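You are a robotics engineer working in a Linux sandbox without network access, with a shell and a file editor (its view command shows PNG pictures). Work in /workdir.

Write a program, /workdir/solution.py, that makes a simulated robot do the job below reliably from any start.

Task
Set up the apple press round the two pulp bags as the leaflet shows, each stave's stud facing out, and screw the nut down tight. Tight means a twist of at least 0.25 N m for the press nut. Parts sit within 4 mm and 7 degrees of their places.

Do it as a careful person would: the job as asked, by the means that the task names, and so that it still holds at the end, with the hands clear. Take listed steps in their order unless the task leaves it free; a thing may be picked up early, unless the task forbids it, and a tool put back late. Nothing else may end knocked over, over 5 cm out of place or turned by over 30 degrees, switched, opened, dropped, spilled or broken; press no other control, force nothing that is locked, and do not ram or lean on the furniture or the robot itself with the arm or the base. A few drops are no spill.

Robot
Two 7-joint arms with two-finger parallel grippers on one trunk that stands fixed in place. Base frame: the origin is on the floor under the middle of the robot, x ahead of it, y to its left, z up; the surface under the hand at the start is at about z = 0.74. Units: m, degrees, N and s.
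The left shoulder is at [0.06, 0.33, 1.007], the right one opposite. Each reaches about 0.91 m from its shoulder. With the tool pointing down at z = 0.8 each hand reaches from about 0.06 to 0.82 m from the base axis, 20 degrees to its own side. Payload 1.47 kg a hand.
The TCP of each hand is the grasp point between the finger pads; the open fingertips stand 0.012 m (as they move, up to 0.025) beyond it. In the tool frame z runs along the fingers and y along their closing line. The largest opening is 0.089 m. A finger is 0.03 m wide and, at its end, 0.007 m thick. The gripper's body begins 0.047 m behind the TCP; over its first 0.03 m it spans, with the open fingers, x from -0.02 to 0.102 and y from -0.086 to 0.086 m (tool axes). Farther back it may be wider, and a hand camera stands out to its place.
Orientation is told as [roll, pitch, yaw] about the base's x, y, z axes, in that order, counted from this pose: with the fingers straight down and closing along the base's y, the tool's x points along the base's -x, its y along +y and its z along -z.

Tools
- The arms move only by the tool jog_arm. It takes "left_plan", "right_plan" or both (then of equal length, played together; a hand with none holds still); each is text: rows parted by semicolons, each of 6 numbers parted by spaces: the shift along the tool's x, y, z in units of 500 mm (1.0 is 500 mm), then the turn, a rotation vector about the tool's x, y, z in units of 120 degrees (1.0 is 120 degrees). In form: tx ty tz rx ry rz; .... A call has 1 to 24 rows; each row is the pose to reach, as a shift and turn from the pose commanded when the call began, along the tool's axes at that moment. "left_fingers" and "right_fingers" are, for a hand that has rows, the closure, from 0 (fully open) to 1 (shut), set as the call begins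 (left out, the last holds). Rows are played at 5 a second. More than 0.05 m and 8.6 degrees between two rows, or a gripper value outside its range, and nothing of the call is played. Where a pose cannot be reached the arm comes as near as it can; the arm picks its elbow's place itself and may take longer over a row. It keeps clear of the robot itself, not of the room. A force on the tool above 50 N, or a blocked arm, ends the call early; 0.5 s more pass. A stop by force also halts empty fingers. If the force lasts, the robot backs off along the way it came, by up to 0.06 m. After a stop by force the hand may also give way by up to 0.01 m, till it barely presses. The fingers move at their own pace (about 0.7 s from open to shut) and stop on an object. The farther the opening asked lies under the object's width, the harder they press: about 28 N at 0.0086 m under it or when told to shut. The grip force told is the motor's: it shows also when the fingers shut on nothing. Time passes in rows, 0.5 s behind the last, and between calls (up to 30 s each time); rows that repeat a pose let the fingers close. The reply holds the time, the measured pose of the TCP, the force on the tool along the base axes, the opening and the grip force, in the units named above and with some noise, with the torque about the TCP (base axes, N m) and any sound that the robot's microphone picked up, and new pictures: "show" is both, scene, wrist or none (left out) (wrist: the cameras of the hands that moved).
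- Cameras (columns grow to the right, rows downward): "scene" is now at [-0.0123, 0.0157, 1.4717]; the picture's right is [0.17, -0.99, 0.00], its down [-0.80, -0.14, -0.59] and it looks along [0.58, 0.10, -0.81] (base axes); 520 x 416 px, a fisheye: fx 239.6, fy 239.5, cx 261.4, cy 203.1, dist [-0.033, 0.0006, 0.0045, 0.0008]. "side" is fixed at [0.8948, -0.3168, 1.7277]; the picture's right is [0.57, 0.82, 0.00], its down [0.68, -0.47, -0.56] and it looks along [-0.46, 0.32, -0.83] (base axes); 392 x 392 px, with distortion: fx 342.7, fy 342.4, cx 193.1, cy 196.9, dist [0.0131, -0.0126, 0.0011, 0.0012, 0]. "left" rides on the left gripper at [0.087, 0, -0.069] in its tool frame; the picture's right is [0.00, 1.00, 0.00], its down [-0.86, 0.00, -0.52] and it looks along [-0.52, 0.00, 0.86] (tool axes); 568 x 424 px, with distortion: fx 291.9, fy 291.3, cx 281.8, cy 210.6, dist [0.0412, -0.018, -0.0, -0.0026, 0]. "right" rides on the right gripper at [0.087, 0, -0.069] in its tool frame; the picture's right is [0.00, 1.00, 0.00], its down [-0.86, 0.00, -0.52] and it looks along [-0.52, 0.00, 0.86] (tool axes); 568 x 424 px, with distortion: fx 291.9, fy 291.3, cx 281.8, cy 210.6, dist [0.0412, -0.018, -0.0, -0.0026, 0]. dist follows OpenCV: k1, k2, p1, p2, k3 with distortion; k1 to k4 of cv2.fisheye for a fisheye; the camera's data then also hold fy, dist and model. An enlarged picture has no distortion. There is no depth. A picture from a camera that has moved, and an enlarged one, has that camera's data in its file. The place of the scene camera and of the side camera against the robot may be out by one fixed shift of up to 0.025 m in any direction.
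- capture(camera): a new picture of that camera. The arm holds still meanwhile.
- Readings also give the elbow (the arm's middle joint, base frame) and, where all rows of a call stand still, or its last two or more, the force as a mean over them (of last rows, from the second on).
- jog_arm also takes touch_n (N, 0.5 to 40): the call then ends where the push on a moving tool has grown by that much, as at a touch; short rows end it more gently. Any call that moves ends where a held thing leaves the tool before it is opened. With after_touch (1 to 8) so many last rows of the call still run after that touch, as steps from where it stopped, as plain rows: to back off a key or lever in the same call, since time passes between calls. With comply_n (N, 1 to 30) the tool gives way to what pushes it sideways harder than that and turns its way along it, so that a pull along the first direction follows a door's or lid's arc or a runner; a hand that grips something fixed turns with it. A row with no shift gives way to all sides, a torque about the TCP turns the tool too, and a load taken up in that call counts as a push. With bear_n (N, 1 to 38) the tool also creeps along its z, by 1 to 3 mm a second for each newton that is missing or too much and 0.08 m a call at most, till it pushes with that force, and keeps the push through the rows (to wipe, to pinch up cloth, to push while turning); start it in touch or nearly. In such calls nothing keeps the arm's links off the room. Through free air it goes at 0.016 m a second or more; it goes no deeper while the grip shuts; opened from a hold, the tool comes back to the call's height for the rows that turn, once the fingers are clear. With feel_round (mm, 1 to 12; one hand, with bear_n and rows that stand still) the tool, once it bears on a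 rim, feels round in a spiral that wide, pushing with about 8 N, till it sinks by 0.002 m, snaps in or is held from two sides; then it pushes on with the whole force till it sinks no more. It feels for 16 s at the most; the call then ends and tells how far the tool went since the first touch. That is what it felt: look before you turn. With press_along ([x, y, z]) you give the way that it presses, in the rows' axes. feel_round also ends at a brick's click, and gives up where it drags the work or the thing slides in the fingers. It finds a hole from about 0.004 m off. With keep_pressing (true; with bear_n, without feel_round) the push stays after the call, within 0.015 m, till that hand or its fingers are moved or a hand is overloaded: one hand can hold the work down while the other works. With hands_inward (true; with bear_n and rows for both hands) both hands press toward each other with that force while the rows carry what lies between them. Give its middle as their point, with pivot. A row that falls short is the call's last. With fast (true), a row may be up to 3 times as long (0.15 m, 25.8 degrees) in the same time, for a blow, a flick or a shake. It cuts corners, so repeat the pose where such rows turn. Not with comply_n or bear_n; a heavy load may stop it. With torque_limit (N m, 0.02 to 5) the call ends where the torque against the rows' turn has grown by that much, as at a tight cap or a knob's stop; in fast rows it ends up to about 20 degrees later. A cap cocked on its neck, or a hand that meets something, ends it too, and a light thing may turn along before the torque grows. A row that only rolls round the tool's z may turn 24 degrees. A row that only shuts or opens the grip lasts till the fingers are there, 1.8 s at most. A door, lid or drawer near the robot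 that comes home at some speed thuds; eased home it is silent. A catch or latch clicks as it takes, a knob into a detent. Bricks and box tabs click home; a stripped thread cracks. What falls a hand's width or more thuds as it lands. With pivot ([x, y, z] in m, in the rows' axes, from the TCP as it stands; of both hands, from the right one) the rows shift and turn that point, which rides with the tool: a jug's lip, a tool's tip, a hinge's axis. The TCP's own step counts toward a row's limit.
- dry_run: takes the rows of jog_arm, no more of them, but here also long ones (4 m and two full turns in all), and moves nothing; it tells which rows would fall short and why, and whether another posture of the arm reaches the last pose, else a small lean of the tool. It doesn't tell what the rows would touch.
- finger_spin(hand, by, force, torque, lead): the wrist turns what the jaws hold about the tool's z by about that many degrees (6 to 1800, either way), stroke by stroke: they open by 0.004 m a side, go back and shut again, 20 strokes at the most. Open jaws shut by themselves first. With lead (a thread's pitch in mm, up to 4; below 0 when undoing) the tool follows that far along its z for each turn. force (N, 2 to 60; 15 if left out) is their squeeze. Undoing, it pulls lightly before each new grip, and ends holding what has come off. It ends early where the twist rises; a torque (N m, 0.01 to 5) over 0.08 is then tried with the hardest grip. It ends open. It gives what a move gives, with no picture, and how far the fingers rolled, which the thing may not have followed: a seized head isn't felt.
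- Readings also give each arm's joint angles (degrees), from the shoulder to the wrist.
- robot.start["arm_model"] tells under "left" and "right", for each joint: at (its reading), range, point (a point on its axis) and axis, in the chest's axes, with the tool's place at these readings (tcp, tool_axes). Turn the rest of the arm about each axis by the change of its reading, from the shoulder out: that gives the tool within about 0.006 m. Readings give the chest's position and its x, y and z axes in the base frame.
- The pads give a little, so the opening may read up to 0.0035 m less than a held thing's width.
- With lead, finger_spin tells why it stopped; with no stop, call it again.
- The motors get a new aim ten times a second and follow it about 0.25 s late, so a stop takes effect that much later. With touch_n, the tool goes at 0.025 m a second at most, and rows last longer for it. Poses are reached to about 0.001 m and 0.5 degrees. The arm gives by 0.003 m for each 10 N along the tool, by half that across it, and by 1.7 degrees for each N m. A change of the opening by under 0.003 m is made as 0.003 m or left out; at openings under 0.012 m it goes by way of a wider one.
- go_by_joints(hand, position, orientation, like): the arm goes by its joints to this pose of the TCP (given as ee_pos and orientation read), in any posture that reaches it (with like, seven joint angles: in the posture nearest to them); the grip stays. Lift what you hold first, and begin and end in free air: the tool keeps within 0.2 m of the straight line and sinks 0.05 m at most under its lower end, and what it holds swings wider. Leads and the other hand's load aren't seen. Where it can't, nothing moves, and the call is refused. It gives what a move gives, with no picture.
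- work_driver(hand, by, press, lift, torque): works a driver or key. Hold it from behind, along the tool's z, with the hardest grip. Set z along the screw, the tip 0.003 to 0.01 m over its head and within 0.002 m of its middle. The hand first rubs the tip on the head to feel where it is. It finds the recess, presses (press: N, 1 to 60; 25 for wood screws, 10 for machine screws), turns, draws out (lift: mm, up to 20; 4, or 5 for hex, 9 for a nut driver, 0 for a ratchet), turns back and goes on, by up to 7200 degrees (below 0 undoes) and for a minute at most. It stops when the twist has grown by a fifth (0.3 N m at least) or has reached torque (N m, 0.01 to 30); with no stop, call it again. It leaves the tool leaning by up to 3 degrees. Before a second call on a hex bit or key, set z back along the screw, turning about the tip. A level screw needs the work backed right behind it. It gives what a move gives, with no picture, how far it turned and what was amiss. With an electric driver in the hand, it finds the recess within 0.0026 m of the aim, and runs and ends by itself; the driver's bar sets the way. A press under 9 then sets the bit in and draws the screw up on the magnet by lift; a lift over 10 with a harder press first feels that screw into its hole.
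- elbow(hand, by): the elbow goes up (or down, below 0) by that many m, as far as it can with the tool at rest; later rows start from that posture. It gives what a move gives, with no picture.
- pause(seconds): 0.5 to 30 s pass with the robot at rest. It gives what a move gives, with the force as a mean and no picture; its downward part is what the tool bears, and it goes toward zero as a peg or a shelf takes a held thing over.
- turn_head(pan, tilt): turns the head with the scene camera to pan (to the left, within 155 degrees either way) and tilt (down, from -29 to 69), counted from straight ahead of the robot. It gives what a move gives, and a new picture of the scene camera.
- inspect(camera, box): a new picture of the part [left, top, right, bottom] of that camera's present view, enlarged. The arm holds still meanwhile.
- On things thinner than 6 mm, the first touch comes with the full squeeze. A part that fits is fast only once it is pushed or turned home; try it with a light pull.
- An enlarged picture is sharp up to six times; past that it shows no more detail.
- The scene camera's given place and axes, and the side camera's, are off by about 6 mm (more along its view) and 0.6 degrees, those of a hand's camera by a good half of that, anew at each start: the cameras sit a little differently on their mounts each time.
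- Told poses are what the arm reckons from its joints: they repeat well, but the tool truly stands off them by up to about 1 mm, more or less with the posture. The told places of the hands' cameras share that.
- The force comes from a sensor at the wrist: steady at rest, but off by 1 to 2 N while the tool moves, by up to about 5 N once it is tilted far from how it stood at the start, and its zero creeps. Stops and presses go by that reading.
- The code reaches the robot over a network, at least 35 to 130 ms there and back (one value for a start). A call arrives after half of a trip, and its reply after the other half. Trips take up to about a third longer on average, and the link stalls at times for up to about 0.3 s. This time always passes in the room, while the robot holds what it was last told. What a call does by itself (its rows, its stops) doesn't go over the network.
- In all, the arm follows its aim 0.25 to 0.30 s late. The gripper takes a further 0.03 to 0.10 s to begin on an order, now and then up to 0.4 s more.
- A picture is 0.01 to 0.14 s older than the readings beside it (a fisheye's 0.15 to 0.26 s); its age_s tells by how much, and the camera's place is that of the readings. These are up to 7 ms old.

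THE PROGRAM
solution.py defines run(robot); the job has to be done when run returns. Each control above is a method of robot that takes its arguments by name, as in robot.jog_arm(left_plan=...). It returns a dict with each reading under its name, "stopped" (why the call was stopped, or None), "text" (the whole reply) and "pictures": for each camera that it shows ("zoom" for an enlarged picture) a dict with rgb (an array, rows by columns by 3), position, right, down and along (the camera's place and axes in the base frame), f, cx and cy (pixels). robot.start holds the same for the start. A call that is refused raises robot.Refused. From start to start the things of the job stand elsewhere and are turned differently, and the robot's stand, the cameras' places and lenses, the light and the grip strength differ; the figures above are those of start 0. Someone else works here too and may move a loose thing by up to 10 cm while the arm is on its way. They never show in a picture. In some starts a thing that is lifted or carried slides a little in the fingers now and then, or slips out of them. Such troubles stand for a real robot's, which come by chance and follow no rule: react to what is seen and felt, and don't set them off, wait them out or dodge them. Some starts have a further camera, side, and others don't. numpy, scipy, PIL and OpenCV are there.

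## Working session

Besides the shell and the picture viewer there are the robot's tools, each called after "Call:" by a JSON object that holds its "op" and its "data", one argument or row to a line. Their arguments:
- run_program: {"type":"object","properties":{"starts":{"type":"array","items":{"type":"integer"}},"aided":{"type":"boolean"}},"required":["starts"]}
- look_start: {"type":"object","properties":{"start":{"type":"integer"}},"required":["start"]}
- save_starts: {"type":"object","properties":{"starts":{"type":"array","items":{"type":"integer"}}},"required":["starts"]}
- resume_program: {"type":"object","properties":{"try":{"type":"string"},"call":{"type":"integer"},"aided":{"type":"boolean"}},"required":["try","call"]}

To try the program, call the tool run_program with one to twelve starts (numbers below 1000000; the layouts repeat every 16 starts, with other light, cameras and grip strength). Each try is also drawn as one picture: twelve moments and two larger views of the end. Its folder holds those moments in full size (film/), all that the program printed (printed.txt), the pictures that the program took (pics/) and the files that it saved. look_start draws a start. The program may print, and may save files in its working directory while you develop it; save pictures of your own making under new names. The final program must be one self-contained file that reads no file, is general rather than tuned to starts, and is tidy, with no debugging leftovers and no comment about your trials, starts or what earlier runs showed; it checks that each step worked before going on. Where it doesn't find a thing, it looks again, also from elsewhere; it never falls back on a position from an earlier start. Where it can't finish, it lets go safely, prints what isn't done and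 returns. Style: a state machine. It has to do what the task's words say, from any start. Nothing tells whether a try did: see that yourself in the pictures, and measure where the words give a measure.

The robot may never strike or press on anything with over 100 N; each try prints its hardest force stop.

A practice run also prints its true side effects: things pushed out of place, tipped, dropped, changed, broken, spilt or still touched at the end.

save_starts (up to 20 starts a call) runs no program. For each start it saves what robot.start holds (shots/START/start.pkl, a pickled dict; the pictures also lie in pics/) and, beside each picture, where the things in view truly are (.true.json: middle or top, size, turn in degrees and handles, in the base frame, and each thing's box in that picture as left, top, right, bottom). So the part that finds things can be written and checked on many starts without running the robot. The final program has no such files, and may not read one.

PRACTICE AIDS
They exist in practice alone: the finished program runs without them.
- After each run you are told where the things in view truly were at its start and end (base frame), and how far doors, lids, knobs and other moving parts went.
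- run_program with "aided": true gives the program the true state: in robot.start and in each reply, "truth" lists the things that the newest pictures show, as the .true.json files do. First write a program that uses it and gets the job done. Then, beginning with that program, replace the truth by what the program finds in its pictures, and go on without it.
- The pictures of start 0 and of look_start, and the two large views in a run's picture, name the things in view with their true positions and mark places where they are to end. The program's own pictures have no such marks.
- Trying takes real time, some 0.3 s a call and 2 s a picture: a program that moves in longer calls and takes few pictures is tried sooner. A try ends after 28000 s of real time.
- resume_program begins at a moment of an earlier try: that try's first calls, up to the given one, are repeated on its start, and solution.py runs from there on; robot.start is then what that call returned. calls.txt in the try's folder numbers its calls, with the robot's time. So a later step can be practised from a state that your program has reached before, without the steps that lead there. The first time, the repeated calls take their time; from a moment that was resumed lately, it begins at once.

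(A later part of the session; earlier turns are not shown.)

```bash
cd /workdir && cat src/i_job.py
```

```text
# ---------------------------------------------------------------- the job

# Where the left camera looks from and at, counted from the press, and how it is turned; the right one mirrors it.
CLOSE_STATIONS = [((-0.03, 0.10, 0.33), 180), ((0.02, 0.06, 0.36), 70), ((-0.16, -0.04, 0.31), 220)]
WIDE_STATIONS = [((-0.15, 0.12, 0.43), (-0.18, 0.12, 0)), ((-0.04, 0.30, 0.43), (-0.06, 0.30, 0)),
                 ((0.12, 0.16, 0.43), (0.05, 0.18, 0)), ((0.02, 0.24, 0.43), (0.18, 0.16, 0)),
                 ((0.10, 0.50, 0.43), (0.08, 0.42, 0)), ((-0.15, 0.50, 0.43), (-0.18, 0.43, 0))]
SETBACKS_IN_A_ROW, MOST_VISITS = 18, 10
# Things that lie this far before the press are near the bench's edge.
NEAR_EDGE = 0.16
HOOP_WEIGHT, STAVE_SPREAD = 2.6, 1.7 * MM
TRUINGS, UPRIGHT = 3, 4 * MM
TIGHT, MOST_STROKES, NUT_CLEARANCE = 0.45, 24, 72 * MM
SNUG, NUT_GRIP, NUT_DOWN = 0.25, (0, 0, 223 * MM), 196 * MM


class State(enum.Enum):
    """Each state is run by the job's method of that name, which gives the next one."""

    FIND_PRESS = enum.auto()
    CALIBRATE = enum.auto()
    SURVEY = enum.auto()
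    RELOCATE = enum.auto()
    CHOOSE = enum.auto()
    LOOK = enum.auto()
    PICK = enum.auto()
    DRAG = enum.auto()
    CARRY = enum.auto()
    INSPECT = enum.auto()
    HAND_OVER = enum.auto()
    LINE_UP = enum.auto()
    SEAT = enum.auto()
    VERIFY = enum.auto()
    SET_DOWN = enum.auto()
    TRUE_UP = enum.auto()
    SCREW = enum.auto()
    REGRIP = enum.auto()
    TIGHTEN = enum.auto()
    CHECK_NUT = enum.auto()
    RECOVER = enum.auto()
    FINISH = enum.auto()
    DONE = enum.auto()


class Job:
    """The state machine. A state that fails raises a Setback, which leads to RECOVER."""

    def __init__(self, robot):
        self.bench = Bench()
        self.arms = left, right = Arm(robot, 'left', self.bench), Arm(robot, 'right', self.bench)
        left.other, right.other = right, left
        self.planner = Planner(self.bench, self.arms)
        self.seats, self.plan, self.unsure_spot, self.doubted, self.idle = [], None, None, None, None
        self.setbacks = self.surveys = self.parts_seen = self.strokes = 0
        self.calibrated = self.relocated = self.tight = False
        self.truings = TRUINGS

    def run(self, state=State.FIND_PRESS):
        visits = collections.Counter()
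        while state is not State.DONE:
            state = state if self.setbacks <= SETBACKS_IN_A_ROW else State.FINISH
            stage = state, self.setbacks, self.strokes, sum(len(seats) for _, seats in self.open_steps())
            visits[stage] += 1
            try:
                if visits[stage] > MOST_VISITS:
                    raise Setback('this leads nowhere')
                state = getattr(self, state.name.lower())()
            except Setback as setback:
                print(f'{state.name}: {setback}')
                state, self.setbacks = State.RECOVER, self.setbacks + 1

    @property
    def holder(self):
        return next((arm for arm in self.arms if arm.held), None)

    def open_steps(self):
        """The leaflet's steps that are still to do, each with the seats that are left."""
        filled = [(part.kind, part.seat) for part in self.bench.parts]
        steps = [(kind, [seat for seat in seats if (kind, seat) not in filled]) for kind, seats in STEPS]
        return [(kind, seats) for kind, seats in steps if seats]

    def park(self):
        """Sends both arms home, beginning with one that has a way."""
        with contextlib.suppress(Setback):
            self.arms[0].go_home()
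        for arm in self.arms[::-1]:
            arm.go_home()

    def sidestep(self):
        """A shift of the cameras that differs from each look round to the next."""
        self.surveys += 1
        return turn(Z, 137 * self.surveys)[:3, :3] @ [0.06, 0, -0.03] * (self.surveys > 2)

    def press_views(self, arm, aside=0):
        middle, mirror = self.bench.press.pose[:3, 3], np.array([1, arm.sign, 1])
        arm.ready_to_look()
        return [arm.picture(middle + 0.07 * Z, 0.125) for eye, yaw in CLOSE_STATIONS
                if arm.aim(middle + mirror * np.add(eye, aside), middle + 0.07 * Z, arm.sign * yaw)]

    def wide_views(self, arm, aside):
        middle, mirror = self.bench.press.pose[:3, 3], np.array([1, arm.sign, 1])
        return [arm.picture() for eye, target in WIDE_STATIONS
                if arm.aim(middle + mirror * (eye + aside), middle + mirror * (target + aside * [1, 1, 0]), 180)]

    def near_views(self, spot, aside):
        arm = self.arms[int(spot[1] < self.bench.press.pose[1, 3])]
        arm.ready_to_look()
        spot = np.array([*spot[:2], TABLE + 0.02])
        return [arm.picture() for offset in level(circle(0.11, 3, 180), 0.36)
                if arm.aim(spot + offset * [1, arm.sign, 1] + aside, spot, 180)]

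    def closer_looks(self, arm, part):
        """Views of a part on the press: first one from where the hand is, then that with two more from aside."""
        views = [arm.picture(part.middle, part.shape.radius + 0.02)]
        yield views
        for sight in level(circle(0.35, 2, 90), 1):
            with contextlib.suppress(NoWay):
                arm.look(part.middle, [sight], 0.26)
                views.append(arm.picture(part.middle, part.shape.radius + 0.03))
        yield views

    def search(self, views, middle, reach):
        self.bench.survey(views, middle[:2] - reach, middle[:2] + reach)

    # ------------------------------------------------------------ finding things

    def find_press(self):
        self.park()
        aside, views = self.sidestep(), []
        for arm in self.arms:
            arm.ready_to_look()
            eye, target = aside + [0.40, arm.sign * 0.28, 1.2], aside * [2, 3, 0] + [0.52, arm.sign * 0.03, TABLE]
            if not arm.aim(eye, target, 180):
                raise Setback(f'the {arm.side} arm cannot look over the bench')
            views.append(arm.picture())
            arm.camera.learn_colours(views[-1:])
        self.bench.find_press(views)
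        return State.CALIBRATE

    def calibrate(self):
        """Measures the press and the cameras' mounts from many sides, and finds all the other things."""
        middle, aside, close, wide = self.bench.press.pose[:3, 3], self.sidestep(), [], []
        for arm in self.arms[::-1]:
            close += self.press_views(arm, aside * [0.5, 0.5, -0.5])
            wide += self.wide_views(arm, aside)
        self.bench.press.pose, quality = calibrate(self.bench.press.pose, close + wide)
        if quality < 0.7 - 0.04 * self.setbacks:
            raise Setback('the pictures of the press base do not agree')
        for arm in self.arms:
            arm.camera.learn_colours([view for view in wide if view.camera is arm.camera])
        self.search(wide, middle + 0.03 * X, [0.38, 0.7])
        self.calibrated, self.parts_seen = True, len(self.bench.parts)
        return State.CHOOSE

    def survey(self):
        """Looks round the spot that is in doubt; over the whole bench if there is none or that doesn't help."""
        spot, self.unsure_spot, aside = self.unsure_spot, None, self.sidestep()
        if spot is not None:
            self.search(self.near_views(spot, aside / 2), spot, 0.24)
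            return State.SURVEY if len(self.bench.parts) < self.parts_seen else State.CHOOSE
        close, wide = [], []
        for arm in self.arms:
            close += self.press_views(arm)
            wide += self.wide_views(arm, aside)
        self.bench.find_press(close)
        self.search(wide, self.bench.press.pose[:3, 3] + 0.03 * X, [0.38, 0.7])
        self.parts_seen = len(self.bench.parts)
        return State.CHOOSE

    def relocate(self):
        """Finds the press again with the free hand's camera."""
        self.plan, self.relocated = None, True
        self.bench.find_press(self.press_views(self.holder.other))
        return State.CARRY

    # ------------------------------------------------------------ taking a part

    def choose(self):
        """Plans to take a part for the next step; else to draw one clear, or to lay aside what is next to one."""
        kind, self.seats = next(iter(self.open_steps()), (NUTS, []))
        parts = self.bench.strays()[:1] or (self.bench.loose(kind) if self.seats else self.bench.of(NUTS))
        if parts and parts[0].kind is not kind:
            kind, self.seats = parts[0].kind, []
        if not parts:
            raise Setback(f'no {kind.name} is in sight')
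        if self.needs_truing(kind) and not self.bench.strays():
            return State.TRUE_UP
        self.plan = self.planner.pick(parts, self.seats)[1] or self.planner.drag(parts, self.seats)[1]
        if not self.plan:
            self.plan, self.seats = self.planner.pick(self.bench.neighbours(parts), [])[1], []
        if not self.plan:
            raise Setback(f'no {kind.name} can be reached')
        return State.LOOK

    def look(self):
        """Measures the chosen part from above it."""
        arm, part, tool, posture, way, opening = self.plan[:6]
        arm.other.make_way(tool)
        if arm.opening > opening + 3 * MM:
            arm.fingers(opening)
        arm.travel(way[:1], postures=[posture])
        before, view = part.pose, arm.picture(part.middle, part.shape.radius + 0.035)
        if not self.bench.refit(part, [view], MARGINS[-1] if self.setbacks else 0):
            raise Setback(f'the {part.kind.name} is not where it was')
        distance, angle = apart(part.pose @ inverse(before) @ tool, tool)
        if distance > 12 * MM or angle > 12:
            return State.CHOOSE
        if isinstance(self.plan, Drag):
            return State.DRAG
        posture = arm.trace([tool], arm.joints)
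        found = posture is not None and self.planner.approach(arm, part, self.plan.grasp, posture)
        if not found:
            raise Setback(f'the {part.kind.name} has less room than it seemed')
        self.plan = found[1]
        return State.PICK

    def pick(self):
        arm, part, _, _, way, opening, grasp = self.plan
        if arm.ease_in(way, opening) > 2.5 * MM:
            raise Setback(f'the fingers met something on their way to the {part.kind.name}')
        self.bench.vacated.append(part.middle[:2])
        part.pose, self.idle = part.pose @ grasp.roll, arm.wrench
        arm.grip(part, grasp.width)
        if part.seat is not None:
            return State.SCREW
        if (outwards := self.bench.press.pose[0, 3] - part.middle[0]) > NEAR_EDGE:
            arm.lift_inwards(min(0.1, outwards - NEAR_EDGE + 0.04))
        arm.leave()
        if part.kind is HOOPS:
            arm.measure_load(arm.picture(part.middle, part.shape.radius + 0.04))
        return State.CARRY

    def drag(self):
        arm, part, tool, _, way, opening, by = self.plan
        arm.ease_in(way, opening)
        if not arm.feel(raised(tool, -0.01), 3, 2 * MM):
            raise Setback(f'the fingers found no {part.kind.name} to draw')
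        arm.play([arm.tool, *line(arm.tool, shift(by) @ arm.tool, 5 * MM)], bear_n=6)
        part.pose = shift(by) @ part.pose
        arm.leave()
        self.unsure_spot, self.setbacks = part.middle, self.setbacks + 1
        return State.SURVEY

    # ------------------------------------------------------------ bringing it to its seat

    def carry(self):
        """Decides how the part in hand gets to a seat."""
        arm, self.plan = self.holder, None
        part = arm.held
        if self.seats and not self.needs_truing(part.kind):
            self.plan = self.planner.seating(arm, part.kind, arm.hold, arm.width, self.seats, part)[1]
            if self.plan:
                return State.INSPECT if part.kind is STAVES and not part.stud_seen else State.LINE_UP
        if self.seats and part.kind is STAVES:
            self.plan = self.planner.hand_over(arm, self.seats)[1]
        return State.HAND_OVER if self.plan else State.SET_DOWN

    def check_stave(self, view):
        """Measures the stave in hand and looks for its stud; tells whether that is where it was taken to be."""
        arm = self.holder
        arm.measure_load(view)
        before = arm.held.pose
        find_stud(arm.held, [view], [arm.body], resting=False)
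        arm.take(arm.held, arm.width)
        return apart(before, arm.held.pose)[1] < 90

    def inspect(self):
        """Shows the other camera the face of the stave that is likeliest to have the stud."""
        arm, self.plan = self.holder, None
        stave, other = arm.held, arm.other
        other.go_home()
        spots = self.planner.meeting_spots(other)
        facing = [2 * (1 - unit(other.chain.points[1] + 0.3 * X - T[:3, 3]) @ T[:3, 0]) for T in spots]
        arm.travel([T @ inverse(arm.hold) for T in spots], facing + np.sin(np.arange(len(spots)) * self.setbacks))
        sights = unit([(1, y, z) for y in (0, 0.6, -0.6) for z in (0.6, 0, -0.6)]) @ stave.pose[:3, :3].T
        studs = place(inverse(arm.tool) @ stave.pose, [STUD, STUD * [1, 1, -1]])
        hidden = [arm.body[0].hides(place(inverse(arm.tool), stave.middle + 0.2 * sight), studs) @ [3, 0.5]
                  for sight in sights]
        other.look(stave.middle, sights, 0.2, np.array(hidden))
        self.check_stave(other.picture(stave.middle, 0.07))
        if not stave.stud_seen:
            raise Setback('the stud was not on the side that was looked at')
        return State.CARRY

    def hand_over(self):
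        giver, stave, tool, posture, grasp, taker_posture = self.plan
        taker, opening = giver.other, grasp.width + 2 * PASSING_SLACK
        if not giver.is_at(tool):
            taker.go_home()
            giver.travel([tool], postures=[posture])
        if abs(taker.opening - opening) > 0.03:
            taker.fingers(opening)
        stand_off = backed(stave.pose @ grasp.pose, STAND_OFF)
        taker.travel([stand_off], postures=[taker.trace([stand_off], taker_posture)])
        if not self.check_stave(taker.picture(stave.middle, 0.07)):
            return State.CARRY
        if not stave.stud_seen:
            return State.INSPECT
        tool = stave.pose @ grasp.pose
        if not can_pass(inverse(giver.hold), giver.width, grasp) or apart(backed(tool, STAND_OFF), stand_off)[0] > 0.02:
            raise Setback('the stave has slid in the fingers')
        if taker.ease_in([backed(tool, STAND_OFF / 2), tool], opening) > 2.5 * MM:
            raise Setback('the fingers met something on their way to the stave')
        taker.grip(stave, grasp.width)
        giver.fingers(giver.width + 2 * PASSING_SLACK)
        giver.move(backed(giver.tool, STAND_OFF))
        return State.CARRY

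    def side_view(self, arm):
        """The other camera's view of the press and the load over it, shifted to show the press where it is."""
        other, target = arm.other, arm.held.middle - 0.04 * Z
        sights = np.vstack([level(circle(1, 12, heading(arm.tool)), height) for height in (0.7, 1.2)])
        other.look(target, sights, 0.27, 4 * abs(sights @ arm.tool[:3, 0]) + 2 * (sights @ arm.tool[:3, 0] < -0.1))
        view = other.picture(target, 0.11)
        if (shown := self.bench.press_as_shown(view, [arm.body])) is not None:
            view.tool = self.bench.press.pose @ inverse(shown) @ view.tool
        return view

    def line_up(self):
        """Brings the part over its seat, and measures both in one picture."""
        arm, part, _, posture, _, _, T = self.plan
        kind = part.kind
        arm.other.go_home()
        for halt in kind.halts:
            over = raised(self.bench.press.pose @ T @ shift(kind.entry), halt) @ inverse(arm.hold)
            arm.travel([over], postures=[arm.trace([over], posture)])
            view = arm.picture((part.middle + place(raised(self.bench.press.pose @ T, halt), kind.shape.middle)) / 2,
                               max(kind.shape.radius + 0.04, 0.085))
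            before, fit = part.pose, arm.measure_load(view)
        if kind is HOOPS and apart(before, part.pose)[1] > 5:
            raise Setback('the hoop has turned in the fingers, and may have knocked the staves')
        if (press := self.bench.press_as_shown(view)) is not None:
            self.bench.move_press(press)
        elif not self.relocated:
            return State.RELOCATE
        if kind is HOOPS:
            arm.measure_load(view, self.side_view(arm))
        if kind is STAVES and part is not self.doubted and has_slid(before, fit, view):
            self.doubted, part.stud_seen = part, False
            return State.INSPECT
        tool = raised(self.bench.press.pose @ T @ inverse(arm.hold), kind.drop)
        if Mover(arm.width, self.bench.bodies(part)).room(tool, MM) < 0:
            raise Setback(f'the {kind.name} has slid too far in the fingers')
        return State.SEAT

    def lower(self, goal):
        """Lowers the part in hand by feel; tells whether it has come to rest."""
        arm = self.holder
        tool = goal @ inverse(arm.hold)
        if arm.held.kind is HOOPS:
            return arm.settle(goal, HOOP_WEIGHT)
        if arm.held.kind is STAVES:
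            # The studs reach only just under the hoop, so each stave is stood against its socket's outer wall.
            outer = shift(STAVE_SPREAD * goal[:3, 0]) @ tool
            return arm.feel(raised(outer, -8 * MM), 5, 4 * MM, [raised(tool, 9 * MM), raised(outer, 5 * MM)])
        return arm.feel(raised(tool, -8 * MM), 5, 4 * MM)

    def seat(self):
        """Lowers the part into its seat, feeling round for a hole where it stops short, and lets go of it."""
        arm, part, _, _, opening, seat, T = self.plan
        kind, goal = part.kind, self.bench.press.pose @ T
        arm.move(raised(goal @ inverse(arm.hold), kind.entry[2]), speed=0.08)
        self.idle, self.relocated = arm.wrench, False
        at_rest = self.lower(goal)
        if kind in (STAVES, BRIDGES, WASHERS) and (part.pose - goal)[2, 3] > kind.leeway:
            arm.play([arm.tool] * 2, bear_n=8, feel_round=3)
            if kind is STAVES and (part.pose - goal)[2, 3] < kind.leeway:
                at_rest = self.lower(part.pose)
        height = (part.pose - goal)[2, 3]
        if not at_rest or height > kind.leeway:
            arm.move(raised(arm.tool, kind.entry[2] - height), speed=0.08)
            part.stud_seen = False
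            raise Setback(f'the {kind.name} stopped {height / MM:.0f} mm over its seat')
        part.seat = seat
        if kind is NUTS:
            return State.SCREW
        arm.release(opening)
        part.pose = goal
        arm.leave()
        return State.VERIFY

    def verify(self):
        """Checks that the part has stayed in its seat."""
        arm, part = self.plan[:2]
        for views in self.closer_looks(arm, part):
            if self.bench.is_seated(part, views):
                break
        else:
            part.seat = None
            raise Setback(f'the {part.kind.name} does not sit right')
        if part.kind is STAVES and stud_mark(part.pose, views, self.bench.bodies(part)) < BRASS:
            part.seat, part.stud_seen = None, False
            find_stud(part, views, self.bench.bodies(part))
            raise Setback('the stave does not have its stud out')
        self.plan, self.setbacks, self.truings = None, 0, TRUINGS * (part.kind is not PLATES)
        return State.CHOOSE

    def set_down(self):
        """Lays the part in hand on a free spot."""
        arm = self.holder
        self.setbacks += 1
        self.plan = self.planner.clearing(arm, self.seats)[1]
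        if not self.plan:
            raise Setback(f'there is no free spot for the {arm.held.kind.name}')
        _, part, tool, posture, opening = self.plan[:5]
        arm.other.make_way(tool)
        arm.travel([raised(tool, 0.03)], postures=[arm.trace([raised(tool, 0.03)], posture)])
        arm.feel(raised(tool, TABLE - tool[2, 3]), 5)
        arm.release(opening)
        arm.leave()
        self.plan, self.unsure_spot = None, part.middle
        return State.SURVEY

    # ------------------------------------------------------------ keeping the staves upright

    def needs_truing(self, kind):
        """Whether the staves are still to be checked; the hoop and the half plates only fit if none leans."""
        return kind in (HOOPS, PLATES) and self.seats and self.truings

    def true_up(self):
        """Looks at the staves from all round, and pushes those that lean upright."""
        arm = self.arms[self.truings % 2]
        views = self.press_views(arm, (TRUINGS - self.truings) * np.array([0.02, 0.02, 0]))
        leans = {stave: self.bench.lean(stave, views) for stave in self.bench.seated(STAVES)}
        for stave, lean in leans.items():
            if lean is None:
                stave.seat = None
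                raise Setback('a stave has left its socket')
        leaning = [stave for stave, lean in leans.items() if abs(lean) > UPRIGHT]
        self.truings = self.truings - 1 if leaning else 0
        for stave in leaning:
            with contextlib.suppress(NoWay):
                arm.push_upright(stave, np.sign(leans[stave]))
        return State.CHOOSE

    # ------------------------------------------------------------ screwing the nut down

    def screw(self):
        """Turns the nut by half a turn about the spindle; in small steps from where the twist rises."""
        arm, press, start = self.holder, self.bench.press.pose, self.holder.tool
        rows = [press @ turn(Z, -angle) @ inverse(press) @ start for angle in np.linspace(0, 180, 24)[1:]]
        if arm.play(rows, bear_n=3, torque_limit=SNUG) or (arm.wrench - self.idle)[5] > SNUG / 2:
            return State.TIGHTEN
        self.bench.move_press(shift(*(arm.tool - rows[-1])[:2, 3] / 2, 0) @ press)
        return State.REGRIP

    def tighten(self):
        """Turns the nut on in small steps, reading the twist at rest."""
        arm = self.holder
        for _ in range(12):
            if (arm.nudge(arm.tool @ turn(Z, 6)) - self.idle)[5] > TIGHT:
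                return State.CHECK_NUT
        return State.REGRIP

    def regrip(self):
        """Opens the fingers clear of the nut's wings, goes back by half a turn and takes it again."""
        arm, nut = self.holder, self.holder.held
        self.strokes += 1
        if self.strokes > MOST_STROKES:
            return State.FINISH
        arm.release(NUT_CLEARANCE)
        upright = frame(place(self.bench.press.pose, NUT_GRIP), arm.tool[:3, 1], -Z)
        arm.play([arm.tool @ inverse(T) for T in STROKE[1:]])
        arm.move(upright @ inverse(STROKE[-1]))
        self.idle = arm.wrench
        arm.grip(nut, arm.width)
        return State.SCREW

    def check_nut(self):
        """Lets go of the nut, and sees whether it has come down on to the washer."""
        arm, nut = self.holder, self.holder.held
        arm.release(NUT_CLEARANCE)
        arm.leave()
        is_shown = any(self.bench.refit(nut, views, 0) for views in self.closer_looks(arm, nut))
        if is_shown and nut.pose[2, 3] > TABLE + NUT_DOWN:
            raise Setback('the nut is stiff before it is down')
        self.tight = True
        return State.FINISH

    # ------------------------------------------------------------ after a setback, and at the end

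    def recover(self):
        """Gets both hands into free air, and goes on with what is held or with a fresh look."""
        if self.plan:
            self.plan.arm.failed.append(self.plan.tool)
            self.plan, self.unsure_spot = None, self.plan.part.middle
        self.arms[0].call('pause', seconds=0.5)
        self.truings = TRUINGS
        if self.holder and self.holder.held.seat is not None:
            self.holder.release(NUT_CLEARANCE)
        for arm in sorted(self.arms, key=lambda arm: arm.held is not None):
            arm.leave()
        if self.holder or self.setbacks % 3 == 0:
            self.unsure_spot = None
        if self.holder:
            return State.SET_DOWN if self.setbacks % 5 == 0 else State.CARRY
        return State.SURVEY if self.calibrated else State.FIND_PRESS

    def finish(self):
        """Lets go of what is held, gets the hands clear, and tells what isn't done."""
        self.seats = []
        with contextlib.suppress(Setback):
            if self.holder and self.holder.held.seat is not None:
                self.holder.release(NUT_CLEARANCE)
            if self.holder:
                self.set_down()
        with contextlib.suppress(Setback):
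            if arm := self.holder:
                over = shift(*self.planner.free_spots(arm.held)[0] - arm.held.middle[:2], 0) @ arm.tool
                arm.feel(raised(over, TABLE - over[2, 3]), 5, via=[over])
                arm.release(arm.width + 0.01)
        for step in (*(arm.leave for arm in self.arms), self.park):
            with contextlib.suppress(Setback):
                step()
        left = [f'{len(seats)} x {kind.name} not set' for kind, seats in self.open_steps()]
        left += [] if self.tight else ['nut not tight']
        print('Not done: ' + ', '.join(left) + '.' if left else 'The press is set up and the nut is tight.')
        return State.DONE
```

```bash
cd /workdir && cat src/g_arms.py
```

```text
# ---------------------------------------------------------------- the arms

DOWN = pose(np.diag([-1.0, 1.0, -1.0]))
DETOURS = sorted(itertools.product((0, -0.1, -0.2, 0.1), (0, -0.12, 0.12), (0.0, 0.06, 0.14, 0.24)), key=np.linalg.norm)
SIDEWAYS = level(circle(1, 8), 0)
# How a part may have moved in the fingers: slid, turned about the pads' middle, or been caught askew.
SLIDES = np.array([0, 5, 10]) * MM
TWISTS = [shift(0, 0, 15 * MM) @ turn(Y, a) @ shift(0, 0, -15 * MM)
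          for a in (0, 4, -4, 8, -8, 13, -13, 20, -20, 29, -29)]
ASKEW = [shift(x * MM, 0, z * MM) @ turn(Z, a) for x in (0, -5, 5) for z in (0, -6, 6) for a in (0, 14, -14, 28, -28)]
FREE, CRUISE = 25 * MM, TABLE + 0.09
EASY_REACH, FULL_REACH = 0.63, 0.645
GIVE = np.array([0, 0, 0.3 * MM, np.radians(1.7), np.radians(1.7), 0])


def points_down(tool, within):
    return -tool[2, 2] > np.cos(np.radians(within))


class NoWay(Setback):
    """An arm can't go where it is wanted, though it has touched nothing."""


class Chain:
    """An arm's kinematics, worked out for many postures at once (radians)."""

    STIFFNESS = np.array([0.1, 0.1, 1, 0, 0.3, 0, 0.05])

    def __init__(self, start, side):
        model = start['arm_model'][side]
        chest = pose(np.transpose(start['chest axes']), start['chest position'])
        self.tool = chest @ pose(np.transpose(model['tool_axes']), model['tcp'])
        self.at, (self.low, self.high) = np.radians(model['at']), np.radians(model['range']).T
        self.points = np.vstack([place(chest, model['point']), self.tool[:3, 3]])
        self.axes = unit(np.array(model['axis']) @ chest[:3, :3].T)
        self.crosses = np.array([np.cross(np.eye(3), axis) for axis in self.axes])

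    def forward(self, q):
        """The tool's poses, and a point on each joint's axis with that axis."""
        angle = (q - self.at)[..., None, None]
        turns = np.eye(3) + np.sin(angle) * self.crosses + (1 - np.cos(angle)) * (self.crosses @ self.crosses)
        tools = np.tile(shift(self.points[0]), (len(q), 1, 1))
        points, axes = np.empty((2, len(q), 7, 3))
        R, p = tools[:, :3, :3], tools[:, :3, 3]
        for j in range(7):
            points[:, j], axes[:, j] = p, R @ self.axes[j]
            R = R @ turns[:, j]
            p = p + R @ (self.points[j + 1] - self.points[j])
        tools[:, :3, :3], tools[:, :3, 3] = R @ self.tool[:3, :3], p
        return tools, points, axes

    def crowding(self, q):
        """How far each joint is inside the margin at its range's ends, with its sign."""
        return np.maximum(0, q - self.high + 0.45) - np.maximum(0, self.low + 0.45 - q)

    def strain(self, q):
        return (self.STIFFNESS * q ** 2 + 20 * self.crowding(q) ** 2).sum(-1)

    def solve(self, goals, q, steps=30, easily=True):
        """Postures near q for the goals, and whether they reach them; easily means with the wrist near and high."""
        for step in range(steps):
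            tools, points, axes = self.forward(q)
            spin = Rotation.from_matrix(goals[:, :3, :3] @ tools[:, :3, :3].transpose(0, 2, 1)).as_rotvec()
            miss = np.hstack([goals[:, :3, 3] - tools[:, :3, 3], 0.3 * spin])
            rates = np.concatenate([np.cross(axes, tools[:, None, :3, 3] - points), 0.3 * axes], 2)
            late = step >= steps - 6
            ease = (0 if late else -0.3) * (self.STIFFNESS * q + 5 * self.crowding(q))
            square = rates.transpose(0, 2, 1) @ rates + (1e-5 if late else 1e-3) * np.eye(6)
            wanted = miss - np.einsum('nj,njk->nk', ease, rates)
            change = ease + (rates @ np.linalg.solve(square, wanted[..., None]))[..., 0]
            q = q + change / np.maximum(1, abs(change).max(1, keepdims=True) / 0.4)
            q = np.clip(q, self.low + 0.05, self.high - 0.05)
        span = np.linalg.norm(points[:, 5] - points[:, 1], axis=1)
        within = (span < EASY_REACH) & (points[:, 5, 2] > tools[:, 2, 3]) if easily else span < FULL_REACH
        return q, within & (np.linalg.norm(miss, axis=1) < MM)

    def postures(self, goals, near):
        """For each goal the best posture and its cost, which is infinite where it is out of reach."""
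        goals = np.array(goals).reshape(-1, 4, 4)
        wrist = goals[:, :3, 3] - 0.2 * goals[:, :3, 2] - self.points[0]
        seeds = np.tile([[0, 0, 0, 1.7, 0, 1.4, roll] for roll in (-2.0, 0, 2.0)] + [near], (len(goals), 1, 1))
        seeds[:, :3, 0] = self.axes[0, 2] * np.arctan2(wrist[:, 1:2], wrist[:, :1])
        q, reached = self.solve(np.repeat(goals, 4, 0), seeds.reshape(-1, 7))
        cost = np.where(reached, self.strain(q) + 0.15 * abs(q - near).max(1), np.inf).reshape(-1, 4)
        return q.reshape(-1, 4, 7)[np.arange(len(goals)), cost.argmin(1)], cost.min(1)

    def bones(self, q):
        """Points along the middle of the arm from the shoulder to the wrist."""
        points = self.forward(q)[1][:, [1, 3, 4, 6]]
        share = np.arange(0, 1, 0.2)[:, None, None, None]
        return np.concatenate(points[:, :-1] * (1 - share) + points[:, 1:] * share, axis=1)


def line(start, goal, step=0.04, angle=7.5):
    """Poses in even steps on the straight way to the goal."""
    x = untwist(inverse(start) @ goal)
    count = int(max(np.linalg.norm(x[:3]) / step, np.degrees(np.linalg.norm(x[3:])) / angle)) + 1
    return [start @ twist(x * k / count) for k in range(1, count + 1)]


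def paced(poses, step=0.045, angle=8.0):
    """Rows along a path that start and end gently."""
    lengths = [max(d / step, a / angle) for d, a in map(apart, poses, poses[1:])]
    marks = np.concatenate([[0], np.cumsum(lengths)])
    rows, done, pace = [], 0.0, 0.0
    while done < marks[-1] - 1e-9:
        pace = min(1.0, pace + 0.4, max(0.08, 0.6 * (marks[-1] - done)))
        done = min(done + pace, marks[-1])
        k = min(np.searchsorted(marks, done) - 1, len(lengths) - 1)
        rows.append(poses[k] @ twist(untwist(inverse(poses[k]) @ poses[k + 1]) * (done - marks[k]) / lengths[k]))
    return rows + [poses[-1]]


def finely(poses, step=0.006):
    return [poses[0], *joined(*[line(a, b, step, 3) for a, b in zip(poses, poses[1:])])]


class Mover:
    """A gripper at some opening with what it carries, and the things that both have to keep off."""

    def __init__(self, opening, things, load=()):
        self.things, self.moving = things, [(gripper(whole_mm(opening)), np.eye(4)), *load]

    def room(self, tool, within, floor=TABLE):
        """The least room all round at a pose of the tool, up to `within`."""
        for solids, hold in self.moving:
            T = tool @ hold
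            within = gap(solids, T, self.things, min(within, place(T, solids.corners)[:, 2].min() - floor))
        return within

    def is_free(self, tool):
        """Whether a pose is in free air, where the arm may move fast and by its joints."""
        return self.room(tool, FREE, CRUISE) >= FREE

    def is_clear(self, path, margin, growth=0.2, floor=TABLE):
        """Whether a path keeps the margin, or gains on the room at its ends where that is less."""
        ends = [(T[:3, 3], self.room(T, margin, floor)) for T in (path[0], path[-1])]
        for k in sorted(range(len(path)), key=lambda k: (k % 4 != 1, k)):
            need = min(margin, *(room - MM + growth * np.linalg.norm(path[k][:3, 3] - at) for at, room in ends))
            if self.room(path[k], margin, floor) < need:
                return False
        return True

    def ways_out(self, T):
        """Ways from a pose into free air, the plainest first: straight up, or first some other way."""
        if self.is_free(T):
            yield [T]
        aslant = [unit(Z + aside * way) for aside in (0.35, 1, 8) for way in SIDEWAYS]
        for growth, ways in ((0.15, [Z, -T[:3, 2]]), (0, [Z, -T[:3, 2]]), (0.15, aslant), (0, aslant)):
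            for way in ways:
                if not self.is_clear([*finely([T, shift(way * 0.024) @ T], 0.004), T], 0.003, growth):
                    continue
                for distance in (0,) if way is Z else (0.03, 0.05, 0.08):
                    bend = shift(way * distance) @ T
                    out = next(filter(self.is_free, (raised(bend, h) for h in np.arange(0, 0.23, 0.015))), None)
                    if out is not None and self.is_clear(finely([T, bend, out]), 0.003, growth):
                        yield [T, out] if way is Z else [T, bend, out]
                        break


class Arm:
    """One arm with its gripper and camera. It plans its ways round what the bench knows of."""

    def __init__(self, robot, side, bench):
        self.robot, self.side, self.bench = robot, side, bench
        self.sign = 1 if side == 'left' else -1
        self.other = self.held = self.hold = self.width = None
        self.failed = []
        self.read(robot.start)
        self.chain, self.camera = Chain(robot.start, side), Camera(robot.start['pictures'][side], self.tool)
        self.home = self.camera.aimed((0.36, self.sign * 0.52, 1.17), (0.40, self.sign * 0.48, TABLE), 180)
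        self.aside = shift(0, self.sign * 0.15, 0) @ self.home

    def read(self, reply):
        def reading(name):
            return np.array(reply[f'{self.side}_{name}'], float)
        axes = Rotation.from_euler('xyz', reading('orientation'), degrees=True).as_matrix()
        self.tool = pose(axes, reading('ee_pos')) @ DOWN
        self.joints = np.radians(reading('joint angles'))
        self.opening, self.wrench = float(reading('opening')), np.append(reading('contact_force'), reading('moment'))
        if self.held:
            self.held.pose = self.tool @ self.hold

    def take(self, part, width):
        self.held, self.hold, self.width = part, inverse(self.tool) @ part.pose, width

    def grips(self, width):
        return width - 4.5 * MM < self.opening < width + 3.5 * MM

    def call(self, control, **arguments):
        try:
            reply = getattr(self.robot, control)(**arguments)
        except self.robot.Refused as refusal:
            raise NoWay(f'{control} was refused: {refusal}') from refusal
        self.read(reply)
        self.other.read(reply)
        for arm in (self, self.other):
            if arm.held and arm.opening < 4 * MM:
                lost, arm.held = arm.held, None
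                self.bench.parts.remove(lost)
                raise Setback(f'the {lost.kind.name} left the {arm.side} hand')
        return reply

    def play(self, rows, opening=None, **options):
        """Plays poses as rows; tells why they were stopped, if they were."""
        if opening is not None:
            options[f'{self.side}_fingers'] = float(np.clip(1 - opening / FULL_OPENING, 0, 1))
        base = self.tool
        for first in range(0, len(rows), 24):
            steps = [untwist(inverse(base) @ row) / np.repeat([0.5, np.radians(120)], 3)
                     for row in rows[first:first + 24]]
            options[f'{self.side}_plan'] = ';'.join(' '.join(f'{v:.6f}' for v in step) for step in steps)
            stopped = self.call('jog_arm', **options)['stopped']
            if stopped:
                return stopped
            base = rows[first + len(steps) - 1]
        return None

    def check_free(self, stopped):
        if stopped:
            raise Setback(f'the {self.side} arm was stopped ({stopped})')

    def move(self, *goals, speed=0.2, **options):
        """Moves on straight lines through the goals, in free air."""
        speed = min(speed, self.held.kind.speed) if self.held else speed
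        self.check_free(self.play(paced([self.tool, *goals], speed / 5), **options))
        if apart(self.tool, goals[-1])[0] > 6 * MM:
            raise NoWay(f'the {self.side} arm fell short')

    def feel(self, goal, force, step=5 * MM, via=()):
        """Moves slowly towards the goal; tells whether it touched something on the way."""
        legs = itertools.pairwise([self.tool, *via, goal])
        return bool(self.play(joined(*[line(a, b, step, 2) for a, b in legs]), touch_n=force))

    def fingers(self, opening):
        self.play([self.tool], opening)

    def picture(self, target=None, radius=None):
        """A picture of everything in sight, or an enlarged one of a ball round the target."""
        if target is None:
            taken = self.robot.capture(camera=self.side)['pictures'][self.side]
        else:
            window = self.camera.window(self.tool, target, radius)
            taken = self.robot.inspect(camera=self.side, box=window)['pictures']['zoom']
        return View(taken, self.camera, self.tool, self.opening)

    @property
    def body(self):
        return gripper(whole_mm(self.opening)), self.tool

    def mover(self, opening=None):
        things = self.bench.bodies(self.held) + [self.other.body]
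        load = [(self.held.shape, self.hold)] if self.held else []
        return Mover(self.opening if opening is None else opening, things, load)

    def link_room(self, postures, other_posture):
        """The links' room to spare from the things on the bench and, if its posture is given, the other arm."""
        bones = self.chain.bones(postures).reshape(-1, 3)
        rooms = [solids.nearest(place(inverse(T), bones), 0.08) - 0.08
                 for solids, T in self.bench.bodies(self.held, self.other.held)]
        if other_posture is not None:
            tools = self.chain.forward(postures)[0]
            hands = np.vstack([tools[:, :3, 3] - 0.08 * tools[:, :3, 2], bones])
            other_bones = self.other.chain.bones(other_posture[None])[0]
            rooms.append(np.linalg.norm(hands[:, None] - other_bones, axis=2).min() - 0.15)
        return min([bones[:, 2].min() - CRUISE, *rooms])

    def links_are_free(self, posture, other_posture=None):
        return self.link_room(posture[None], other_posture) >= 0

    def trace(self, poses, posture, easily=False):
        """The posture in which the arm ends if it follows the poses from the given one; None if it can't."""
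        for T in poses:
            (posture,), (reached,) = self.chain.solve(T[None], posture[None], 6, easily)
            if not reached:
                return None
        return posture

    def way_out(self, mover, T, posture, easily=True):
        """The first of a mover's ways out that the arm can follow, with its last posture."""
        for way in itertools.islice(mover.ways_out(T), 24):
            if (last := self.trace(way[1:], posture, easily)) is not None:
                return way, last
        return None

    def can_swing(self, mover, first, last):
        """Whether the even way between two postures is clear, and within the bounds that go_by_joints keeps."""
        postures = np.linspace(first, last, int(abs(last - first).max() / 0.05) + 2)
        path, points, _ = self.chain.forward(postures)
        ends, wrist = path[[0, -1], :3, 3], points[:, 5, 2]
        off_line = np.linalg.norm(path[:, :3, 3] - np.linspace(*ends, len(path)), axis=1).max()
        if off_line > 0.19 or path[:, 2, 3].min() < ends[:, 2].min() - 0.045:
            return False
        if wrist.min() < min(ends[:, 2].min(), wrist[0]) - 0.015:
            return False
        least = min(0, *(self.link_room(end[None], self.other.joints) for end in (first, last))) - 3 * MM
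        return (self.link_room(postures, self.other.joints) > max(least, -0.04)
                and mover.is_clear(path, FREE - 2 * MM, 0, CRUISE))

    def route(self, goal, posture):
        """Legs to the goal: a pose each, with a posture where the arm is to go by its joints."""
        mover = self.mover()
        if mover.room(goal, MM) < MM or self.link_room(posture[None], self.other.joints) < -0.02:
            return None
        if abs(posture - self.joints).max() < 0.3 and apart(self.tool, goal)[0] < 0.1:
            if mover.is_clear(finely([self.tool, goal]), 0.012):
                return [(goal, None)]
        leave, arrive = (self.way_out(mover, *end, easily=False) for end in ((self.tool, self.joints), (goal, posture)))
        if not leave or not arrive:
            return None
        vias = self.vias(mover, leave[1], arrive[1])
        if vias is None:
            return None
        way_out, way_in = ([(T, None) for T in way] for way in (leave[0][1:], arrive[0][-2::-1]))
        return [*way_out, *vias, (arrive[0][-1], arrive[1]), *way_in]

    def vias(self, mover, first, last):
        """Up to two poses, with their postures, by way of which the arm can swing between two postures."""
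        if self.can_swing(mover, first, last):
            return []
        halfway = np.linspace(first, last, 9)[[4, 2, 6, 0, 8]]
        vias = np.array([shift(by) @ T for by in DETOURS for T in self.chain.forward(halfway)[0]])
        postures, reached = self.chain.solve(vias, np.tile(halfway, (len(DETOURS), 1)), 10)
        starts, ends = [], []
        for via in zip(vias[reached], postures[reached]):
            if mover.room(via[0], 0.04, CRUISE) >= 0.04 and self.links_are_free(via[1], self.other.joints):
                from_first, to_last = self.can_swing(mover, first, via[1]), self.can_swing(mover, via[1], last)
                if from_first and to_last:
                    return [via]
                starts += [via] if from_first else []
                ends += [via] if to_last else []
        for one, two in itertools.product(starts[::len(starts) // 6 + 1], ends[::len(ends) // 6 + 1]):
            if self.can_swing(mover, one[1], two[1]):
                return [one, two]
        return None

    def swing(self, goal, posture):
        """Goes evenly by the joints to a posture.

        It takes the same way by rows where the robot refuses that, and with a load that has to go slowly.
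        """
        if not self.held or self.held.kind.speed == np.inf:
            angles = Rotation.from_matrix((goal @ DOWN)[:3, :3]).as_euler('xyz', degrees=True)
            with contextlib.suppress(NoWay):
                reply = self.call('go_by_joints', hand=self.side, position=goal[:3, 3].tolist(),
                                  orientation=angles.tolist(), like=np.degrees(posture).tolist())
                return self.check_free(reply['stopped'])
        return self.move(*self.chain.forward(np.linspace(self.joints, posture, 30)[1:-1])[0], goal)

    def is_at(self, goal):
        distance, angle = apart(self.tool, goal)
        return distance < 2 * MM and angle < 1

    def follow(self, legs):
        for goal, posture in legs:
            if posture is not None:
                self.swing(goal, posture)
            elif not self.is_at(goal):
                self.move(goal, speed=0.12)

    def travel(self, goals, costs=0.0, postures=None):
        """Goes to the easiest of the goals that it can get to, and returns its index."""
        if postures is None:
            postures, strains = self.chain.postures(goals, self.joints)
            costs = costs + strains
        costs = costs + np.zeros(len(goals))
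        for k in np.argsort(costs)[:min(10, np.isfinite(costs).sum())]:
            with contextlib.suppress(NoWay):
                if postures[k] is not None and (legs := self.route(goals[k], postures[k])):
                    self.follow(legs)
                    return k
        raise NoWay(f'the {self.side} arm has no clear way')

    def leave(self):
        """Gets out into free air; by feel, upwards and towards the shoulder, where the known things leave no way."""
        with contextlib.suppress(NoWay):
            if found := self.way_out(self.mover(), self.tool, self.joints, easily=False):
                self.follow([(T, None) for T in found[0]])
                return
        inwards = unit(self.chain.points[1] - self.tool[:3, 3])
        if self.feel(raised(self.tool, 0.05), 12) or self.feel(shift(0.05 * (inwards + Z)) @ self.tool, 12):
            raise Setback(f'the {self.side} hand is caught')

    def lift_inwards(self, distance):
        """Lifts the load aslant and away from the robot where there is room, to carry it well over the bench."""
        mover, bend = self.mover(), raised(self.tool, 0.015)
        for share, aside in itertools.product((1, 0.6), (0, 35, -35)):
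            way = [bend, shift(share * distance * turn(Z, aside)[:3, 0] + 0.045 * Z) @ bend]
            if (mover.is_clear([*finely([self.tool, *way]), self.tool], 0.012, 0.15)
                    and self.trace(way, self.joints, easily=True) is not None):
                self.move(*way, speed=0.12)
                return

    def ease_in(self, way, opening):
        """Follows a way, by feel where the room gets scarce; tells how far short of its end it stopped."""
        mover, path = self.mover(opening), finely([self.tool, *way], 0.005)
        near = next((k for k, T in enumerate(path) if mover.room(T, 0.012) < 0.012), len(path) - 1)
        if near > 6:
            self.move(*path[1:near], opening=opening)
        elif abs(self.opening - opening) > 3 * MM:
            self.fingers(opening)
        self.play(path[near * (near > 6):], touch_n=6)
        return apart(self.tool, way[-1])[0]

    def nudge(self, goal):
        """Makes a small move, and gives the force and the moment at rest."""
        self.play([goal] * 4)
        return self.wrench

    def settle(self, seat, weight):
        """Lowers the load in small steps on to the very middle of its seat, and lets it turn till that bears it."""
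        unloaded = self.nudge(self.tool) + weight * np.append(Z, np.cross(seat[:3, 3] - self.tool[:3, 3], Z))
        height, touched = 8 * MM, False
        if self.feel(raised(seat, height + MM) @ inverse(self.hold), 3, 3 * MM):
            return False
        goal = raised(seat, height) @ inverse(self.hold)
        for step in range(36):
            load, off = self.nudge(goal) - unloaded, (self.held.pose - seat)[:3, 3]
            touched = touched or load[2] > -0.8 * weight
            if off[2] < -3 * MM:
                break
            if abs(load[2]) < 0.3 * weight and np.linalg.norm(load[3:5]) < 0.025 * weight:
                return True
            if touched:
                goal = self.tool @ twist(((GIVE * load).reshape(2, 3) @ self.tool[:3, :3]).ravel())
            else:
                height -= MM * (height > 3.5 * MM or np.linalg.norm(off[:2]) < 0.5 * MM or step > 14)
                goal = raised(seat, height) @ inverse(self.hold)
        return False

    def push_upright(self, stave, side):
        """Pushes a seated stave's top with the flank of the shut fingers, from outside (side 1) or inside (-1)."""
        tips = stave.pose @ shift(side * 19.5 * MM, 0, STAVE_HALF - 7 * MM)
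        ends = [backed(tips @ T @ DOWN, fingertip(0)) for T in turns(180)]
        starts = [shift(side * 12 * MM * stave.pose[:3, 0]) @ T for T in ends]
        self.leave()
        self.fingers(0)
        mover = Mover(0, self.bench.bodies(stave))
        blocked = [0 if mover.is_clear(finely(way), MM) and mover.room(way[0], MM) > 0 else np.inf
                   for way in zip(starts, ends)]
        k = self.travel([raised(T, 0.035) for T in starts], np.array(blocked))
        if not self.feel(starts[k], 4):
            self.feel(ends[k], 4, 2 * MM)
        self.move(raised(self.tool, 0.035), speed=0.08)

    def grip(self, part, width):
        """Shuts the fingers on a part, which leaves the other hand if that has it."""
        opening = self.opening
        self.fingers(0)
        if not self.grips(width):
            self.fingers(opening)
            raise Setback(f'the {self.side} hand missed the {part.kind.name}')
        self.other.held = None
        self.take(part, width)

    def release(self, opening):
        self.held = None
        self.fingers(opening)

    def measure_load(self, *views):
        """Fits how the held part sits in the fingers, in which it may have slid or turned."""
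        part, closing = self.held, abs(self.hold[1, :3])
        allowed = spread(*4 - 3.2 * closing, *1.5 + 7 * closing)
        blockers = self.bench.bodies(part) + [self.body] * (views[-1].camera is not self.camera)

        def fitted(guesses, allowed):
            return [Fit(part.shape, T, views, allowed, blockers=blockers, play=0.15) for T in guesses]
        fit, = fitted([part.pose], allowed)
        if fit.quality < part.kind.sure + 0.2:
            ways = [-Z] if points_down(self.tool, 25) else [-Z, self.tool[:3, 2]]
            slid = [shift(by * way) @ self.tool @ T @ self.hold for way in ways for by in SLIDES for T in TWISTS]
            fit = favouring(fit, fitted(slid, allowed), 0.08)
        if fit.quality < part.kind.sure + (0.2 if part.kind is STAVES and closing[1] > 0.8 else 0.05):
            fit = favouring(fit, fitted([fit.pose @ change for change in ASKEW], spread(4, 4, 4, 8, 8, 8)), 0.1)
        if fit.quality < part.kind.sure - 0.1:
            raise Setback(f'the {part.kind.name} cannot be made out in the {self.side} hand')
        part.pose = fit.pose
        self.take(part, self.width)
        return fit

    @property
    def is_home(self):
        return min(apart(self.tool, T)[0] for T in (self.home, self.aside)) < 0.11

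    def make_way(self, tool):
        """Goes home, or farther aside if the other hand is to work well over on this arm's side."""
        if self.sign * tool[1, 3] > 0.2:
            with contextlib.suppress(NoWay):
                self.travel([self.aside])
        self.go_home()

    def go_home(self):
        if not self.is_home:
            self.travel([self.home, raised(self.home, 0.08), shift(0.1, 0, 0) @ self.home], np.arange(3))

    def ready_to_look(self):
        self.other.go_home()
        if self.opening < FULL_OPENING - 3 * MM:
            self.leave()
            if self.mover(FULL_OPENING).room(self.tool, 5 * MM) < 5 * MM:
                self.go_home()
            self.fingers(FULL_OPENING)

    def aim(self, eye, target, yaw):
        """Brings the camera to a point, turned by about yaw; tells whether it could get there."""
        asides = np.array([0, 30, -30, 60, -60, 120, -120, 180])
        try:
            self.travel([self.camera.aimed(eye, target, yaw + aside) for aside in asides], abs(asides) / 20)
        except NoWay:
            return False
        return True

    def look(self, target, sights, distance, costs=0.0):
        """Turns the camera to a target along any of the lines of sight, which point away from it."""
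        eyes = [target + distance * unit(sight) for sight in sights]
        goals = [self.camera.aimed(eye, target, yaw) for eye in eyes for yaw in range(0, 360, 30)]
        mover = self.mover()
        blocked = [0 if mover.is_free(goal) else np.inf for goal in goals]
        return self.travel(goals, np.repeat(costs + np.zeros(len(sights)), 12) + blocked) // 12
```

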